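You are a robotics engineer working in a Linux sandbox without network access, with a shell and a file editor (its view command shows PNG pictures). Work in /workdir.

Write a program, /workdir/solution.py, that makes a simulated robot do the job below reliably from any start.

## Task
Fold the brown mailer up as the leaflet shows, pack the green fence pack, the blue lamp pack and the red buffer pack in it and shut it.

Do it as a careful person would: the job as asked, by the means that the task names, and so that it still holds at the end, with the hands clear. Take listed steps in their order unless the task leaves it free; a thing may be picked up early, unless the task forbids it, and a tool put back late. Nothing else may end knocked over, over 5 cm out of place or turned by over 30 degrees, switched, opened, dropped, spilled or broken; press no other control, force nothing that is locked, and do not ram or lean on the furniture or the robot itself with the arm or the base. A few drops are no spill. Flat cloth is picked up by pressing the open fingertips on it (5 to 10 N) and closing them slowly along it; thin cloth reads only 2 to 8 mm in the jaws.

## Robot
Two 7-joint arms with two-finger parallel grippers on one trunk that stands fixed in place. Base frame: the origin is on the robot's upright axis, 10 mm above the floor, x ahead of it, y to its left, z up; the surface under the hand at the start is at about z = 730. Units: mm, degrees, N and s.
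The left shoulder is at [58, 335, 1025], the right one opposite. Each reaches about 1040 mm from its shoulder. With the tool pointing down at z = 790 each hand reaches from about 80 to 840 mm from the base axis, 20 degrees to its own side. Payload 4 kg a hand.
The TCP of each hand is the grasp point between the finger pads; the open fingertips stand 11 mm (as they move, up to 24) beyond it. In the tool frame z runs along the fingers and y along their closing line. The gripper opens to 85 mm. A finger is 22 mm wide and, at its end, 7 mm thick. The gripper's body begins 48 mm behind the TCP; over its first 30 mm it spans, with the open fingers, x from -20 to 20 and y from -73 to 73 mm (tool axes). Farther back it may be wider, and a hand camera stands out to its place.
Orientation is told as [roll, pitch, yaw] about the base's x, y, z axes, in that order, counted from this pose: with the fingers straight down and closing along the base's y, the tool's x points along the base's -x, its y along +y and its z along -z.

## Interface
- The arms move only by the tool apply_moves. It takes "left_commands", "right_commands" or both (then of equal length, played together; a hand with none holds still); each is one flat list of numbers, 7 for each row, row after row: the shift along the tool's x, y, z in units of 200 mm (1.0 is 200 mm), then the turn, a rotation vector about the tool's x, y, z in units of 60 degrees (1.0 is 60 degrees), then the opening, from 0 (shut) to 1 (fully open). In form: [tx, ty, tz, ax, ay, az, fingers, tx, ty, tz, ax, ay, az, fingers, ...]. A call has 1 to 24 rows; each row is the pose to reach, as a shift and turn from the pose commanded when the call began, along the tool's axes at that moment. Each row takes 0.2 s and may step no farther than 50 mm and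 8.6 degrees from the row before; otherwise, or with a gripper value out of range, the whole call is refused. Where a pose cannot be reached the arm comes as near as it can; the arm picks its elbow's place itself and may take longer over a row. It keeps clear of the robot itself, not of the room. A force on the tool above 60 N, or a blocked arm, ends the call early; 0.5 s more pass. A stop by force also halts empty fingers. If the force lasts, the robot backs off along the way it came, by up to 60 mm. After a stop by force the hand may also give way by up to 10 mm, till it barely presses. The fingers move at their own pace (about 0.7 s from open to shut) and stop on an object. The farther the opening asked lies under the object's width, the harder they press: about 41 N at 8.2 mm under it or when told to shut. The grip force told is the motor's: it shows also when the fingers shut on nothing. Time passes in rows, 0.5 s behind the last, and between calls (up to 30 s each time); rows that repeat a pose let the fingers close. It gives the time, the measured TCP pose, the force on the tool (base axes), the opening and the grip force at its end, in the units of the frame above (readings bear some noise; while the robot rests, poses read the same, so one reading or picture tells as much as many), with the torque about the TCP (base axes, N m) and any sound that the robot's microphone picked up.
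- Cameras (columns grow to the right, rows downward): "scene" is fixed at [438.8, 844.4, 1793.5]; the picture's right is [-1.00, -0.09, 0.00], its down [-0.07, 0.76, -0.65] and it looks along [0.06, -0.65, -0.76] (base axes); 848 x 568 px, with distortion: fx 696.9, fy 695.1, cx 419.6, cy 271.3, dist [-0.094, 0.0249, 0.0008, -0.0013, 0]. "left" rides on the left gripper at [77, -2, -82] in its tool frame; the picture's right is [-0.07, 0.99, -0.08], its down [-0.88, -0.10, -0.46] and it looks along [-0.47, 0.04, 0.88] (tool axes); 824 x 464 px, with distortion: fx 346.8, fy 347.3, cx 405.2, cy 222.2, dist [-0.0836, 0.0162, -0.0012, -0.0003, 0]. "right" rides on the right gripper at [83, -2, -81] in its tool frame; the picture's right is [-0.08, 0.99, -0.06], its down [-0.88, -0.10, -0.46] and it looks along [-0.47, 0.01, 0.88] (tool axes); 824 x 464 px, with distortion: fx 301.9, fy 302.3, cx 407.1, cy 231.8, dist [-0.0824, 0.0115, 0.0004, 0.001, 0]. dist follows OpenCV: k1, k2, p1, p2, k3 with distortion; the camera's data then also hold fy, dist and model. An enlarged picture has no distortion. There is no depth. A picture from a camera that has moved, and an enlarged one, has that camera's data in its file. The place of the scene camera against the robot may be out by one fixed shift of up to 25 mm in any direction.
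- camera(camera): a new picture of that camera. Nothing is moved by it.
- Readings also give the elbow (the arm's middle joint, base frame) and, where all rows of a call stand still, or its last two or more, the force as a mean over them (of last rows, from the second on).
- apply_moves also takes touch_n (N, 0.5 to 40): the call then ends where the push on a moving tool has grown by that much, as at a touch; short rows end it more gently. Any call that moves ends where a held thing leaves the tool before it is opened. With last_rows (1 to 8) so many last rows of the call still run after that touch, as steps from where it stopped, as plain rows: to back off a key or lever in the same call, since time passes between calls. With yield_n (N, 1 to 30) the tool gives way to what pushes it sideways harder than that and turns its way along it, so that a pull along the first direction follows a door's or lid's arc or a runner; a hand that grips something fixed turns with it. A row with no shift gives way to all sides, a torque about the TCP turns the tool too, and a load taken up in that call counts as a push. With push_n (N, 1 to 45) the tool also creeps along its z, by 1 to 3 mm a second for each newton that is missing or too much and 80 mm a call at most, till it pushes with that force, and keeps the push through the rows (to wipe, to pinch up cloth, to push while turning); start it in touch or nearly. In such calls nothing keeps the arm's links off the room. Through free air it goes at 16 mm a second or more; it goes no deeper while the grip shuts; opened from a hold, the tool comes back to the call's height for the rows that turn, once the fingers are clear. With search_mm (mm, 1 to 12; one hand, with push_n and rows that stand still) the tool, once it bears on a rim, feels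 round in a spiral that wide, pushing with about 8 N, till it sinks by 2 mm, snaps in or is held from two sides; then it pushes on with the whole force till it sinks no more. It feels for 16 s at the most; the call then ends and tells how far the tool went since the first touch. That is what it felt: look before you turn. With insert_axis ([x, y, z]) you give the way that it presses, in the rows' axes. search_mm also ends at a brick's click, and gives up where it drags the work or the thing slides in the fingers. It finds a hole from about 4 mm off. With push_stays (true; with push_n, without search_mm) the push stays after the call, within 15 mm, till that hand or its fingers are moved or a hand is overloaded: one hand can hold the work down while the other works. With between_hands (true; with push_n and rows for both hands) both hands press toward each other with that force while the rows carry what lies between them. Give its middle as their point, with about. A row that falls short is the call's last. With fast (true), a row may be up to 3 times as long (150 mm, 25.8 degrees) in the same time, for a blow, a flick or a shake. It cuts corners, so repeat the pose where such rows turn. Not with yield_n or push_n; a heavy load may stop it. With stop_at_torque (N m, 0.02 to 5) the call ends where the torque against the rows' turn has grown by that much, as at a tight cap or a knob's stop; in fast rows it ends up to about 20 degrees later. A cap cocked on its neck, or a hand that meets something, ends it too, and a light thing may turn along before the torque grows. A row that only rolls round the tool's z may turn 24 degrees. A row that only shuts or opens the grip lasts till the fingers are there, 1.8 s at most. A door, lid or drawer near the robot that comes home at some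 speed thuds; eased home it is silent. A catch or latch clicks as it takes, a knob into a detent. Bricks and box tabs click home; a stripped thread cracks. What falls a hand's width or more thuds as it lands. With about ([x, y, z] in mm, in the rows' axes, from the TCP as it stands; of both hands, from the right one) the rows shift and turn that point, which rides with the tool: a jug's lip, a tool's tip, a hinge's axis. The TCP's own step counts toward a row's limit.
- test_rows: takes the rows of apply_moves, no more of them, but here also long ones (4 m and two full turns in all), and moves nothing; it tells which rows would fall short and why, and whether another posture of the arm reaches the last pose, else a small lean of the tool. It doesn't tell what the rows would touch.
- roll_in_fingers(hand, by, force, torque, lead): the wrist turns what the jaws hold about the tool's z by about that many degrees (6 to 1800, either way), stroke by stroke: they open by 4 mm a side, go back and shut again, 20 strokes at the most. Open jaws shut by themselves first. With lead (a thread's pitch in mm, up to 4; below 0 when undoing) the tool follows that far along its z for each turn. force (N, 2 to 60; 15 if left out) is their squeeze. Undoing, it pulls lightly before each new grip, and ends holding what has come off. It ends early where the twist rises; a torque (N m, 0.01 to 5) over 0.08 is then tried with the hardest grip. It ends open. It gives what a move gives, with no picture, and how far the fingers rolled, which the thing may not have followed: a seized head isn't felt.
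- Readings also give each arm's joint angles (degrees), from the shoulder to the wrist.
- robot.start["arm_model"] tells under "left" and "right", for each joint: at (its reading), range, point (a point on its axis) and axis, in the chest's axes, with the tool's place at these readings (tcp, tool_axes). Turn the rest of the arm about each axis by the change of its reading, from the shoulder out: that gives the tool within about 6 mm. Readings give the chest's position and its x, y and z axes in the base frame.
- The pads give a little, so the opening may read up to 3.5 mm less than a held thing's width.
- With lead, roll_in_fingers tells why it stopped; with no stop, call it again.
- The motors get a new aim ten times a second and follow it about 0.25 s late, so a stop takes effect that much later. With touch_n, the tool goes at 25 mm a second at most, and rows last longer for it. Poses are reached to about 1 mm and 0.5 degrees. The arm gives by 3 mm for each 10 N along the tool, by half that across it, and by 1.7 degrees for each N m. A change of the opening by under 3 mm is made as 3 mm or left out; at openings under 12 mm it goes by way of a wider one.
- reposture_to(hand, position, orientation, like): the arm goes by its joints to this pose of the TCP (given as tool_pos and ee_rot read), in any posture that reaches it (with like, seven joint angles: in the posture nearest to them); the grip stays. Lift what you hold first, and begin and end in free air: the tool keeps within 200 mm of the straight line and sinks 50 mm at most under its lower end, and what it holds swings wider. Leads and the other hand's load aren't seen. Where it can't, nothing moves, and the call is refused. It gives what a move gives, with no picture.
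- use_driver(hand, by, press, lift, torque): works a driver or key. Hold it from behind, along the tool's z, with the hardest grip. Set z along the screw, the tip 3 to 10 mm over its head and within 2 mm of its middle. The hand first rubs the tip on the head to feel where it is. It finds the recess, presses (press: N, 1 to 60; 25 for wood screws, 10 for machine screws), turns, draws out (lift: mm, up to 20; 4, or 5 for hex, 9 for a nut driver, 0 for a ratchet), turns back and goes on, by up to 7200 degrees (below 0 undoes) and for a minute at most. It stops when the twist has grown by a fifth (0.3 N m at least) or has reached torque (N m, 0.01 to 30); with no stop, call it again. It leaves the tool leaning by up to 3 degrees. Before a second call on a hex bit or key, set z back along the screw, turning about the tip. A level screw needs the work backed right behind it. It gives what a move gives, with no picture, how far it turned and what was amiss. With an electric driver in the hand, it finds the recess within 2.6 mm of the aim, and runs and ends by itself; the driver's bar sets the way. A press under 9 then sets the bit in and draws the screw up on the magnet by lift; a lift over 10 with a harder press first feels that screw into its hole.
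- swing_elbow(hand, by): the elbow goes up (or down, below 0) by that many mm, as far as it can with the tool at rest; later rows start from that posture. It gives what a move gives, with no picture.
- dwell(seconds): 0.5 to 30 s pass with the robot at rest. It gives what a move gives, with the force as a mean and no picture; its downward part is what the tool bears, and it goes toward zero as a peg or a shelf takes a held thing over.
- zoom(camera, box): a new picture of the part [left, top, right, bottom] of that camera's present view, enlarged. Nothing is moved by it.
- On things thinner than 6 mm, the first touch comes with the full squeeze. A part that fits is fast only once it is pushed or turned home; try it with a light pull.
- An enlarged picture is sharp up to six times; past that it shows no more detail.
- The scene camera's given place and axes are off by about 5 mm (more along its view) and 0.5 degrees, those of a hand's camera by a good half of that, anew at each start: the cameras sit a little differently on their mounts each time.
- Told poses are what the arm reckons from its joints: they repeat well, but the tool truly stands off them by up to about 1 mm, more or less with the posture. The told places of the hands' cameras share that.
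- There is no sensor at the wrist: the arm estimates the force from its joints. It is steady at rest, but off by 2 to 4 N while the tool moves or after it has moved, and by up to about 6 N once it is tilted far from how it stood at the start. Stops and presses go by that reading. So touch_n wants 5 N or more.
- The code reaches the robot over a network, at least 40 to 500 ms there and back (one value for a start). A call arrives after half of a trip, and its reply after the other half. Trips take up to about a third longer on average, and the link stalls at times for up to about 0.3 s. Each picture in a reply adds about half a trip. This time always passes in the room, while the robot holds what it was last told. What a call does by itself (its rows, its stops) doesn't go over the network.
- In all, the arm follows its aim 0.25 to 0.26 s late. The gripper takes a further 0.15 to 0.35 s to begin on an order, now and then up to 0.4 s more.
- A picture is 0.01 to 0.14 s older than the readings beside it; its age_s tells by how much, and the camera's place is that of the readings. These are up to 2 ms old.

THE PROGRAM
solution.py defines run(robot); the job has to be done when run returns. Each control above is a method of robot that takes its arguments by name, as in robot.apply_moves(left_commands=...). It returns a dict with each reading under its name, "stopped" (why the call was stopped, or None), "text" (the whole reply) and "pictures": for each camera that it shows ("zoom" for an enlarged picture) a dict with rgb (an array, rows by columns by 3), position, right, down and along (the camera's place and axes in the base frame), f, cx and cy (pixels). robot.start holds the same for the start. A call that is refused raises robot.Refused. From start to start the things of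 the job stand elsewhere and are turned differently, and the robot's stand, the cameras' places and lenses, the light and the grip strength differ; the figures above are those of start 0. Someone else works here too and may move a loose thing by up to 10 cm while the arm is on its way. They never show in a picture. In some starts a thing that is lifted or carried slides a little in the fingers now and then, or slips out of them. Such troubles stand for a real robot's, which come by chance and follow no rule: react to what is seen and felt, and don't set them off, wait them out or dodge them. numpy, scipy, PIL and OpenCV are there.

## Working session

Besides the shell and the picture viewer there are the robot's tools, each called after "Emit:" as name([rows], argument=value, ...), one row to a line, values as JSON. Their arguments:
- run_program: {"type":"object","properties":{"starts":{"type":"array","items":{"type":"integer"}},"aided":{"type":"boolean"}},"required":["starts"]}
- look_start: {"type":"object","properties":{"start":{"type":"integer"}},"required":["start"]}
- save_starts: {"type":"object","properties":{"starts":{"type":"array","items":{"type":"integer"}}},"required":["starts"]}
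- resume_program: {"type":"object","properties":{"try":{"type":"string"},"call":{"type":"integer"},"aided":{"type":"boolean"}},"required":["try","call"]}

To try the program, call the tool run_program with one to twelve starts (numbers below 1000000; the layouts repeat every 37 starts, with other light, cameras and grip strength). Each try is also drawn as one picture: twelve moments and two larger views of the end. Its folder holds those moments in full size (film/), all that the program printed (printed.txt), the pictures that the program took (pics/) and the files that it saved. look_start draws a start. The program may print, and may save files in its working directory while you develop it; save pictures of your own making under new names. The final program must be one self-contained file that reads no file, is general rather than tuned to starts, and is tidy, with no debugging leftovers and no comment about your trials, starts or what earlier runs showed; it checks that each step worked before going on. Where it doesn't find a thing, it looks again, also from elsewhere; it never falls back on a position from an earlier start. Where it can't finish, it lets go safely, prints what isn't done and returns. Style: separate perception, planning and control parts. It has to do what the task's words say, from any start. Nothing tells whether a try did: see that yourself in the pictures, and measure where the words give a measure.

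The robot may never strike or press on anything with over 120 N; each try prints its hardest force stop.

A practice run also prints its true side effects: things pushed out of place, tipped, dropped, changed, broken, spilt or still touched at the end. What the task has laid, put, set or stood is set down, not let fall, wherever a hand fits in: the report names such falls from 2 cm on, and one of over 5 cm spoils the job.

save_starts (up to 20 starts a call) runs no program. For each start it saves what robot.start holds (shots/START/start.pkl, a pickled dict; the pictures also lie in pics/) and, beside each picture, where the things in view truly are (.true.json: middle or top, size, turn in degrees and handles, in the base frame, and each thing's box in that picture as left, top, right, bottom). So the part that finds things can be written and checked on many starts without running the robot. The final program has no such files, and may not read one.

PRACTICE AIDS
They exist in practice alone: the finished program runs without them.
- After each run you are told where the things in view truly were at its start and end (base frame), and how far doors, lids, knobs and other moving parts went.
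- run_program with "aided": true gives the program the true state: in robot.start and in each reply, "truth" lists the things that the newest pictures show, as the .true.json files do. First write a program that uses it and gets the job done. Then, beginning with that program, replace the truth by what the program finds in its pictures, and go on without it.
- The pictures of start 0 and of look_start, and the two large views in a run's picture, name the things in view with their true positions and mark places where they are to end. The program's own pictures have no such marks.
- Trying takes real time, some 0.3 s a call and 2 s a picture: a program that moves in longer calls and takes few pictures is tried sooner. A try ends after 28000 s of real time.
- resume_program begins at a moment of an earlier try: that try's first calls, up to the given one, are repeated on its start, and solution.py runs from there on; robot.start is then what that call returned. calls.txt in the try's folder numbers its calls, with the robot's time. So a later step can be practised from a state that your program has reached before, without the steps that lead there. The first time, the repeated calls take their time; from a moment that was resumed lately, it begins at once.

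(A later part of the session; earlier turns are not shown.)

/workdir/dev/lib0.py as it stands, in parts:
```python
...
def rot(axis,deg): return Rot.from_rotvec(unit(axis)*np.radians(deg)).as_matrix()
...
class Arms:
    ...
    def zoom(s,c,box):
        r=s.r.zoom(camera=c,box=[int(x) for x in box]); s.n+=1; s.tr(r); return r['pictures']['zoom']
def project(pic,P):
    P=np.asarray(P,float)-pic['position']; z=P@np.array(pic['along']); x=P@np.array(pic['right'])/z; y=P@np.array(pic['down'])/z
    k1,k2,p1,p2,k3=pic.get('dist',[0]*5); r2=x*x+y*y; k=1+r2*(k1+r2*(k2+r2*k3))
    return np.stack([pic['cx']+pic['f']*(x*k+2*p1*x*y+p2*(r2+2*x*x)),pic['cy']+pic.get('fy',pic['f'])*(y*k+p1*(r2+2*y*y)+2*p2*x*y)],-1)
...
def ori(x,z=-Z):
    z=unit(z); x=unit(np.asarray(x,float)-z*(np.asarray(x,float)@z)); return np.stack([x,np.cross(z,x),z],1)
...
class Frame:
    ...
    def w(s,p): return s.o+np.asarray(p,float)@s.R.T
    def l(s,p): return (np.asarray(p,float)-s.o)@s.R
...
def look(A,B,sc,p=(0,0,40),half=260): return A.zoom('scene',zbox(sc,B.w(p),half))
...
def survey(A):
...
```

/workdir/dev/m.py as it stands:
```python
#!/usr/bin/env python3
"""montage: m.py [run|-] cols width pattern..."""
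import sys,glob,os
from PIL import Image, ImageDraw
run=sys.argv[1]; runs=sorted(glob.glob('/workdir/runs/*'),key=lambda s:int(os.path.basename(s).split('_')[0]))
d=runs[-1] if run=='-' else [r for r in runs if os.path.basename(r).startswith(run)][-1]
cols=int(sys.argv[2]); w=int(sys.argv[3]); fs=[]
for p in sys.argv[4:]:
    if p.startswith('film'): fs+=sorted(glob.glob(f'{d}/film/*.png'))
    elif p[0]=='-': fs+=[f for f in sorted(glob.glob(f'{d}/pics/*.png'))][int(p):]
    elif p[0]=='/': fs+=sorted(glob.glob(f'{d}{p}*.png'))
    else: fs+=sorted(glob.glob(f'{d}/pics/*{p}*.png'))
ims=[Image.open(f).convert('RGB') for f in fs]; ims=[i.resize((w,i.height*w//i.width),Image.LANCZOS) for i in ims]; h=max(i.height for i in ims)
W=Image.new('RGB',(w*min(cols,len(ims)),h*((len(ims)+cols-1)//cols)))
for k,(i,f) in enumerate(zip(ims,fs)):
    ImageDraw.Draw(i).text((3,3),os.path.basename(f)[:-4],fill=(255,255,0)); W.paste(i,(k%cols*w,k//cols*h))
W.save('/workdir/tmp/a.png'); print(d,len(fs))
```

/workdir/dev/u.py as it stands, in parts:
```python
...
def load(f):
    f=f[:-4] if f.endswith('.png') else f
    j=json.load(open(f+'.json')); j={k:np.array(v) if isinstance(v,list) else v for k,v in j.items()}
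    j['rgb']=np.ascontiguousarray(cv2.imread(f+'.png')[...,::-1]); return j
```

Emit:
resume_program(try="031_start19", call=141, aided=true)

```text
start 19: the program ran to its end; ended at 813 s after 50 calls; force stops 0; side effects: parcel left front ear is still touched; parcel left back ear is still touched; parcel right side is still touched; parcel right inner is still touched; picture: runs/032_start19/film.png
truly, at the start (base frame, mm): brown mailer middle [515.0, -13.0, 743.0], turned -103.0 degrees; green fence pack middle [534.0, -325.0, 749.0], turned 155.0 degrees; brown mailer inside top [519.0, -14.0, 744.0], turned -103.0 degrees; blue lamp pack middle [382.0, 306.0, 750.0], turned 89.0 degrees; red buffer pack middle [464.0, 337.0, 749.0], turned -88.0 degrees; brown mailer left inner wall middle [563.0, 195.0, 743.0], turned to 0.0 degrees (shut 90.0, open 0.0); brown mailer left front ear middle [448.0, 139.0, 743.0], turned to -0.0 degrees (shut 90.0, open 0.0); brown mailer left wall top middle [555.0, 160.0, 743.0], turned to 0.0 degrees (shut 90.0, open 0.0); brown mailer left outer wall middle [546.0, 123.0, 743.0], turned to 0.0 degrees (shut 90.0, open 0.0); blue plug middle [546.0, 464.0, 748.0], turned 102.0 degrees; brown mailer right outer wall middle [484.0, -149.0, 743.0], turned to 0.0 degrees (shut 90.0, open 0.0); brown mailer right wall top middle [475.0, -185.0, 743.0], turned to 0.0 degrees (shut 90.0, open 0.0); brown mailer right front ear middle [388.0, -119.0, 743.0], turned to -0.0 degrees (shut 90.0, open 0.0); brown mailer right inner wall middle [467.0, -220.0, 743.0], turned to 0.0 degrees (shut 90.0, open 0.0); brown mailer left back ear middle [641.0, 94.0, 743.0], turned to 0.0 degrees (shut 90.0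, open 0.0); yellow plug middle [578.0, 486.0, 748.0], turned 103.0 degrees
truly, at the end (base frame, mm): brown mailer middle [462.0, -8.0, 743.0], turned -94.0 degrees; green fence pack middle [534.0, -325.0, 749.0], turned 155.0 degrees; brown mailer inside top [467.0, -8.0, 744.0], turned -94.0 degrees; blue lamp pack middle [382.0, 306.0, 750.0], turned 89.0 degrees; red buffer pack middle [464.0, 337.0, 749.0], turned -88.0 degrees; brown mailer right front ear middle [411.0, -102.0, 780.0], turned to 98.8 degrees (shut 90.0, open 0.0); brown mailer right outer wall middle [455.0, -114.0, 777.0], turned to 88.2 degrees (shut 90.0, open 0.0); brown mailer right inner wall middle [457.0, -82.0, 805.0], turned to 94.6 degrees (shut 90.0, open 0.0); brown mailer right wall top middle [455.0, -114.0, 814.0], turned to 17.7 degrees (shut 90.0, open 0.0); brown mailer left front ear middle [426.0, 97.0, 781.0], turned to 90.2 degrees (shut 90.0, open 0.0); brown mailer left back ear middle [519.0, 91.0, 783.0], turned to 89.6 degrees (shut 90.0, open 0.0); brown mailer left outer wall middle [472.0, 132.0, 743.0], turned to 0.6 degrees (shut 90.0, open 0.0); brown mailer right back ear middle [504.0, -114.0, 783.0], turned to 88.9 degrees (shut 90.0, open 0.0); brown mailer left wall top middle [475.0, 169.0, 744.0], turned to 1.2 degrees (shut 90.0, open 0.0); brown mailer front wall middle [389.0, -3.0, 776.0], turned to 78.6 degrees (shut 90.0, open 0.0); brown mailer left inner wall middle [477.0, 205.0, 745.0], turned to 1.1 degrees (shut 90.0, open 0.0)
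truly, parts that move: brown mailer left inner wall turns from 90 (shut) to 0 (open) degrees: 0 at the start, 0 to 1.1 on the way, 1.1 at the end; brown mailer left front ear turns from 90 (shut) to 0 (open) degrees: -0 at the start, -0.9 to 146.8 on the way, 90.2 at the end; brown mailer left wall top turns from 90 (shut) to 0 (open) degrees: 0 at the start, 0 to 1.4 on the way, 1.2 at the end; brown mailer left outer wall turns from 90 (shut) to 0 (open) degrees: 0 at the start, 0 to 1.8 on the way, 0.6 at the end; brown mailer right outer wall turns from 90 (shut) to 0 (open) degrees: 0 at the start, 0 to 94 on the way, 88.2 at the end; brown mailer right wall top turns from 90 (shut) to 0 (open) degrees: 0 at the start, 0 to 43.3 on the way, 17.7 at the end; brown mailer right front ear turns from 90 (shut) to 0 (open) degrees: -0 at the start, -0 to 119.1 on the way, 98.8 at the end; brown mailer right inner wall turns from 90 (shut) to 0 (open) degrees: 0 at the start, 0 to 94.6 on the way, 94.6 at the end
4 hold: R[164.8 -25.5 3.2] f[ 0 2 21] box[ 1 -1 2]-0/0 lt=1 li=1 lfe=-1 rfe=89 rbe=88 lbe=-1 rw=8
12 ear: L[-64.7 33.9 11.3] f[ 0 -2 0] box[ 1 -1 2]-0/0 lbe=148 rfe=89 B=71 rbe=88 lt=1 lfe=-1 F=77
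13 rel: L[-178.8 1.9 102.5] f[ 0 0 -2] box[ 1 -1 2]-0/0 rfe=89 rbe=88 lbe=88 lt=1 lw=1 li=1 lfe=-1
18 ear: L[-63.9 -30.8 12.7] f[0 1 2] box[ 1 -1 2]-0/0 lfe=147 rfe=89 lbe=139 F=80 rbe=88 lt=1 B=74
19 rel: L[-179.5 2.2 102.1] f[1 0 0] box[ 1 -1 2]-0/0 rfe=89 rbe=88 lbe=88 lfe=87 lt=1 li=1 lw=1
25 erect: R[90.4 -0.4 80.9] f[-1 2 1] box[ 1 -1 2]-0/0 lfe=87 lbe=88 rfe=89 rbe=88 lt=1 rw=8 li=1 F=80 B=68
26 erect: R[90. -0.3 76.9] f[1 3 2] box[ 1 -1 2]-0/0 lfe=87 lbe=88 rfe=89 rbe=88 lt=1 rw=8 li=1 F=80 B=68
27 erect: R[90.6 -0.7 73. ] f[0 2 2] box[ 1 -1 2]-0/0 lfe=87 lbe=88 rfe=89 rbe=84 lt=1 rw=8 li=1 F=80 B=69
28 erect: R[90.6 -0.9 70.4] f[-2 3 2] box[ 1 -1 2]-0/0 lfe=87 lbe=88 rfe=89 rbe=81 lt=1 rw=8 li=1 F=80 B=70
2.8
32 pinched: L[-100.4 9.5 23.3] f[ 0 0 -2] R[259.6 -25.1 120.2] f[0 2 1] box[2 0 2]-0/0 lfe=90 lbe=90 lt=1 li=1 F=80 B=70 lw=1
33 lift: L[-103.8 8.6 37.8] f[-1 -1 -2] R[259.6 -25.1 120.1] f[0 1 1] box[ 3 2 30]2/8 lfe=88 lbe=89 lo=1 lt=1 li=1 F=80 B=70 lw=1
37 down: L[-99.9 8.7 23.2] f[ 0 -1 4] R[223.4 -25.6 23.9] f[0 3 1] box[3 2 4]2/2 lfe=91 ri=6 lbe=91 lo=2 rt=7 lt=1 ro=13 li=1 F=80 B=70 rfe=88
39 up: L[-100.3 8.6 22.6] f[-1 -1 1] R[114.1 -25.7 121.6] f[0 2 1] box[ 1 -1 2]-0/0 lfe=92 ri=5 lbe=91 lo=1 rt=5 lt=1 rfe=89 ro=87 li=1 F=80 B=71
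43 90: L[-100.3 8.5 22.4] f[-1 0 -1] R[ 76.9 -25.9 73.3] f[0 1 4] box[-1 -3 2]-1/0 ri=42 rt=43 lfe=94 lbe=93 rfe=113 ro=94 lt=1 rbe=104 F=80 li=1
47 135: L[-100.2 8.1 22.5] f[ 1 -2 2] R[ 88.4 -23.8 37.1] f[2 3 7] box[ 1 -3 2]-1/0 ri=81 rfe=105 rt=27 ro=90 lfe=92 lbe=92 rbe=92 lt=1 F=79 li=1 B=71
50.8 []
48 squeeze: L[-98.9 8. 22.4] f[ 3 -2 0] R[ 95.2 -23.6 30.1] f[-8 4 13] box[ 4 -4 2]-1/0 rfe=99 ro=88 ri=95 rt=18 lfe=90 lbe=90 rbe=89 lt=1 F=79 li=1 B=71
```

```bash
cd /workdir; dev/m.py - 4 450 zoom
```

```text
/workdir/runs/032_start19 8
```

View /workdir/tmp/a.png

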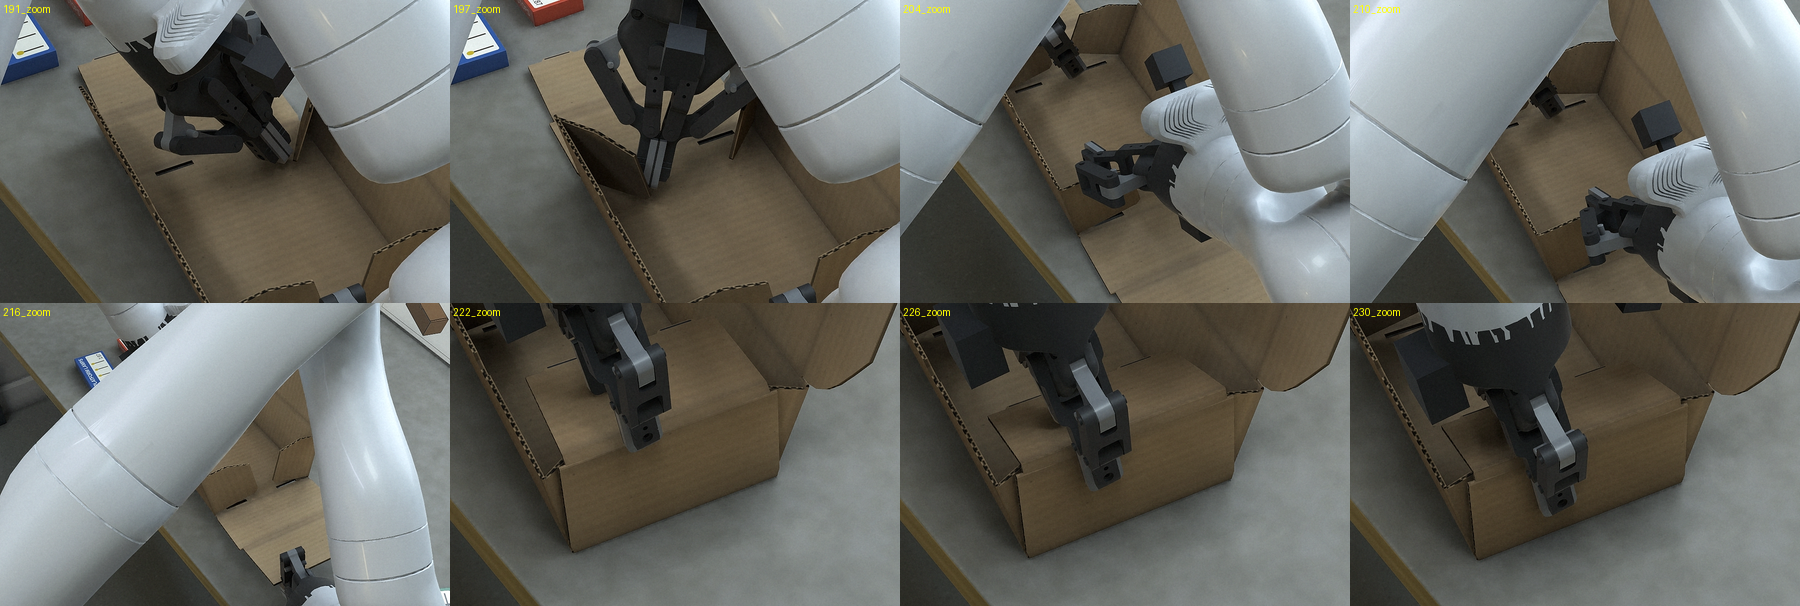

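```bash
cd /workdir
cat > dev/e.py <<'X'
def run(robot):
    A=Arms(robot); sc,B,L,W,H=survey(A); P=B.pose
    pickle.dump((A.T,B.o,B.yaw,L,W,H),open('T.pkl','wb'))
    for p in ([130,-100,0],[180,0,0],[120,150,0],[80,270,0],[-130,-100,0],[-180,0,0],[-120,150,0],[-80,270,0]): look(A,B,sc,p,150)
X
dev/mk
```

```text
(no output)
```

Emit:
run_program(starts=[19,15], aided=true)

```text
start 19: the program ran to its end; ended at 6 s after 10 calls; force stops 0; side effects: none; picture: runs/033_start19/film.png
truly, at the start (base frame, mm): brown mailer middle [515.0, -13.0, 743.0], turned -103.0 degrees; green fence pack middle [534.0, -325.0, 749.0], turned 155.0 degrees; brown mailer inside top [519.0, -14.0, 744.0], turned -103.0 degrees; blue lamp pack middle [382.0, 306.0, 750.0], turned 89.0 degrees; red buffer pack middle [464.0, 337.0, 749.0], turned -88.0 degrees; brown mailer left inner wall middle [563.0, 195.0, 743.0], turned to 0.0 degrees (shut 90.0, open 0.0); brown mailer left front ear middle [448.0, 139.0, 743.0], turned to -0.0 degrees (shut 90.0, open 0.0); brown mailer left wall top middle [555.0, 160.0, 743.0], turned to 0.0 degrees (shut 90.0, open 0.0); brown mailer left outer wall middle [546.0, 123.0, 743.0], turned to 0.0 degrees (shut 90.0, open 0.0); blue plug middle [546.0, 464.0, 748.0], turned 102.0 degrees; brown mailer right outer wall middle [484.0, -149.0, 743.0], turned to 0.0 degrees (shut 90.0, open 0.0); brown mailer right wall top middle [475.0, -185.0, 743.0], turned to 0.0 degrees (shut 90.0, open 0.0); brown mailer right front ear middle [388.0, -119.0, 743.0], turned to -0.0 degrees (shut 90.0, open 0.0); brown mailer right inner wall middle [467.0, -220.0, 743.0], turned to 0.0 degrees (shut 90.0, open 0.0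); brown mailer left back ear middle [641.0, 94.0, 743.0], turned to 0.0 degrees (shut 90.0, open 0.0); yellow plug middle [578.0, 486.0, 748.0], turned 103.0 degrees
truly, at the end (base frame, mm): brown mailer middle [515.0, -13.0, 743.0], turned -103.0 degrees; green fence pack middle [534.0, -325.0, 749.0], turned 155.0 degrees; brown mailer inside top [519.0, -14.0, 744.0], turned -103.0 degrees; blue lamp pack middle [382.0, 306.0, 750.0], turned 89.0 degrees; red buffer pack middle [464.0, 337.0, 749.0], turned -88.0 degrees; blue plug middle [546.0, 464.0, 748.0], turned 102.0 degrees; yellow plug middle [578.0, 486.0, 748.0], turned 103.0 degrees; brown mailer right inner wall middle [467.0, -220.0, 743.0], turned to 0.0 degrees (shut 90.0, open 0.0); brown mailer right wall top middle [475.0, -185.0, 743.0], turned to 0.0 degrees (shut 90.0, open 0.0); brown mailer left front ear middle [448.0, 139.0, 743.0], turned to -0.0 degrees (shut 90.0, open 0.0); brown mailer right front ear middle [388.0, -119.0, 743.0], turned to -0.0 degrees (shut 90.0, open 0.0); brown mailer right outer wall middle [484.0, -149.0, 743.0], turned to 0.0 degrees (shut 90.0, open 0.0)
truly, parts that move: brown mailer left inner wall turns from 90 (shut) to 0 (open) degrees: 0 at the start, 0 to 0 on the way, 0 at the end; brown mailer left front ear turns from 90 (shut) to 0 (open) degrees: -0 at the start, -0 to -0 on the way, -0 at the end; brown mailer left wall top turns from 90 (shut) to 0 (open) degrees: 0 at the start, 0 to 0 on the way, 0 at the end; brown mailer left outer wall turns from 90 (shut) to 0 (open) degrees: 0 at the start, 0 to 0 on the way, 0 at the end; brown mailer right outer wall turns from 90 (shut) to 0 (open) degrees: 0 at the start, 0 to 0 on the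 way, 0 at the end; brown mailer right wall top turns from 90 (shut) to 0 (open) degrees: 0 at the start, 0 to 0 on the way, 0 at the end; brown mailer right front ear turns from 90 (shut) to 0 (open) degrees: -0 at the start, -0 to -0 on the way, -0 at the end; brown mailer right inner wall turns from 90 (shut) to 0 (open) degrees: 0 at the start, 0 to 0 on the way, 0 at the end
frame [515.  -13.  741.5] -103.0 211.0 134.0 67.5

start 15: the program ran to its end; ended at 7 s after 10 calls; force stops 0; side effects: none; picture: runs/033_start15/film.png
truly, at the start (base frame, mm): brown mailer middle [508.0, -9.0, 744.0], turned -111.0 degrees; green fence pack middle [467.0, -374.0, 751.0], turned 99.0 degrees; brown mailer inside top [512.0, -10.0, 746.0], turned -111.0 degrees; blue lamp pack middle [510.0, 301.0, 750.0], turned -112.0 degrees; red buffer pack middle [408.0, 262.0, 751.0], turned 72.0 degrees; brown mailer left front ear middle [465.0, 155.0, 744.0], turned to -0.0 degrees (shut 90.0, open 0.0); brown mailer left wall top middle [578.0, 172.0, 744.0], turned to 0.0 degrees (shut 90.0, open 0.0); brown mailer left outer wall middle [563.0, 133.0, 744.0], turned to 0.0 degrees (shut 90.0, open 0.0); brown mailer left inner wall middle [592.0, 211.0, 744.0], turned to 0.0 degrees (shut 90.0, open 0.0); brown mailer right outer wall middle [454.0, -151.0, 744.0], turned to -0.0 degrees (shut 90.0, open 0.0); brown mailer right wall top middle [439.0, -190.0, 744.0], turned to 0.0 degrees (shut 90.0, open 0.0); brown mailer right front ear middle [366.0, -102.0, 744.0], turned to -0.0 degrees (shut 90.0, open 0.0); brown mailer right inner wall middle [424.0, -229.0, 744.0], turned to 0.0 degrees (shut 90.0, open 0.0); brown mailer left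 back ear middle [650.0, 84.0, 744.0], turned to 0.0 degrees (shut 90.0, open 0.0); brown mailer right back ear middle [552.0, -173.0, 744.0], turned to 0.0 degrees (shut 90.0, open 0.0); brown mailer front wall middle [414.0, 27.0, 744.0], turned to 0.0 degrees (shut 90.0, open 0.0)
truly, at the end (base frame, mm): brown mailer middle [508.0, -9.0, 744.0], turned -111.0 degrees; green fence pack middle [467.0, -374.0, 751.0], turned 99.0 degrees; brown mailer inside top [512.0, -10.0, 746.0], turned -111.0 degrees; blue lamp pack middle [510.0, 301.0, 750.0], turned -112.0 degrees; red buffer pack middle [408.0, 262.0, 751.0], turned 72.0 degrees; blue plug middle [539.0, 399.0, 749.0], turned 40.0 degrees; brown mailer right inner wall middle [424.0, -229.0, 744.0], turned to 0.0 degrees (shut 90.0, open 0.0); brown mailer right wall top middle [439.0, -190.0, 744.0], turned to 0.0 degrees (shut 90.0, open 0.0); yellow plug middle [623.0, 417.0, 749.0], turned -111.0 degrees; brown mailer left front ear middle [465.0, 155.0, 744.0], turned to -0.0 degrees (shut 90.0, open 0.0); brown mailer right outer wall middle [454.0, -151.0, 744.0], turned to -0.0 degrees (shut 90.0, open 0.0)
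truly, parts that move: brown mailer left front ear turns from 90 (shut) to 0 (open) degrees: -0 at the start, -0 to -0 on the way, -0 at the end; brown mailer left wall top turns from 90 (shut) to 0 (open) degrees: 0 at the start, 0 to 0 on the way, 0 at the end; brown mailer left outer wall turns from 90 (shut) to 0 (open) degrees: 0 at the start, 0 to 0 on the way, 0 at the end; brown mailer left inner wall turns from 90 (shut) to 0 (open) degrees: 0 at the start, 0 to 0 on the way, 0 at the end; brown mailer right outer wall turns from 90 (shut) to 0 (open) degrees: -0 at the start, -0 to -0 on the way, -0 at the end; brown mailer right wall top turns from 90 (shut) to 0 (open) degrees: 0 at the start, 0 to 0 on the way, 0 at the end; brown mailer right front ear turns from 90 (shut) to 0 (open) degrees: -0 at the start, -0 to -0 on the way, -0 at the end; brown mailer right inner wall turns from 90 (shut) to 0 (open) degrees: 0 at the start, 0 to 0 on the way, 0 at the end
frame [508.   -9.  742.5] -111.0 225.0 124.0 77.6
```

```bash
cd /workdir; cat > tmp/o2.py <<'X'
import sys; sys.path.insert(0,'dev')
from lib0 import *; from u import *; import pickle
outs=[]
for d in sorted(glob.glob('runs/033*')):
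    T,o,yaw,L,W,H=pickle.load(open(d+'/T.pkl','rb')); B=Frame(o,yaw); print(d,L,W,H)
    for n,t in sorted(T.items()):
        if 'pivot' in t and 'left' not in n: print('  ',n[13:],'c',B.l(t['centre']),'p',B.l(t['pivot']),t.get('size'))
    S=2.6; u,v=np.meshgrid(np.arange(-20,290,1/S),np.arange(345,-160,-1/S)); Pw=B.w(np.stack([u,v,0*u+3],-1)); out=np.zeros(u.shape+(3,),np.uint8)
    fs=sorted(glob.glob(d+'/pics/*zoom.png')); fs=[sorted(glob.glob(d+'/pics/*scene.png'))[-1]]+fs[:4]
    for f in fs:
        pic=load(f); uv=project(pic,Pw).astype(np.float32); I=cv2.remap(pic['rgb'],uv[...,0],uv[...,1],cv2.INTER_CUBIC); h,w=pic['rgb'].shape[:2]; m=(uv>2).all(-1)&(uv<[w-3,h-3]).all(-1); out[m]=I[m]
    for k in range(0,400,50):
        for j in range(-150,400,50): cv2.circle(out,(int((k+20)*S),int((345-j)*S)),2,(255,0,0),-1)
    outs.append(out)
cv2.imwrite('tmp/a.png',np.hstack(outs)[...,::-1])
X
python3 tmp/o2.py
```

```text
runs/033_start15 225.0 124.0 77.60544571461924
   right inner wall c [235.5   0.4   1.5] p [196.9   0.6   1.5] None
   right outer wall c [151.9   0.5   1.5] p [112.4   0.3   1.5] None
   right wall top c [193.7   0.4   1.5] p [190.5   0.3   1.5] None
runs/033_start19 211.0 134.0 67.48984718634196
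   right front ear c [131.9 -99.8   1.5] p [ 102.5 -101.5    1.5] None
   right inner wall c [212.5  -0.1   1.5] p [179.7  -0.5   1.5] None
   right outer wall c [139.5   0.5   1.5] p [105.8  -0.1   1.5] None
   right wall top c [176.6  -0.2   1.5] p [172.5  -0.1   1.5] None
```

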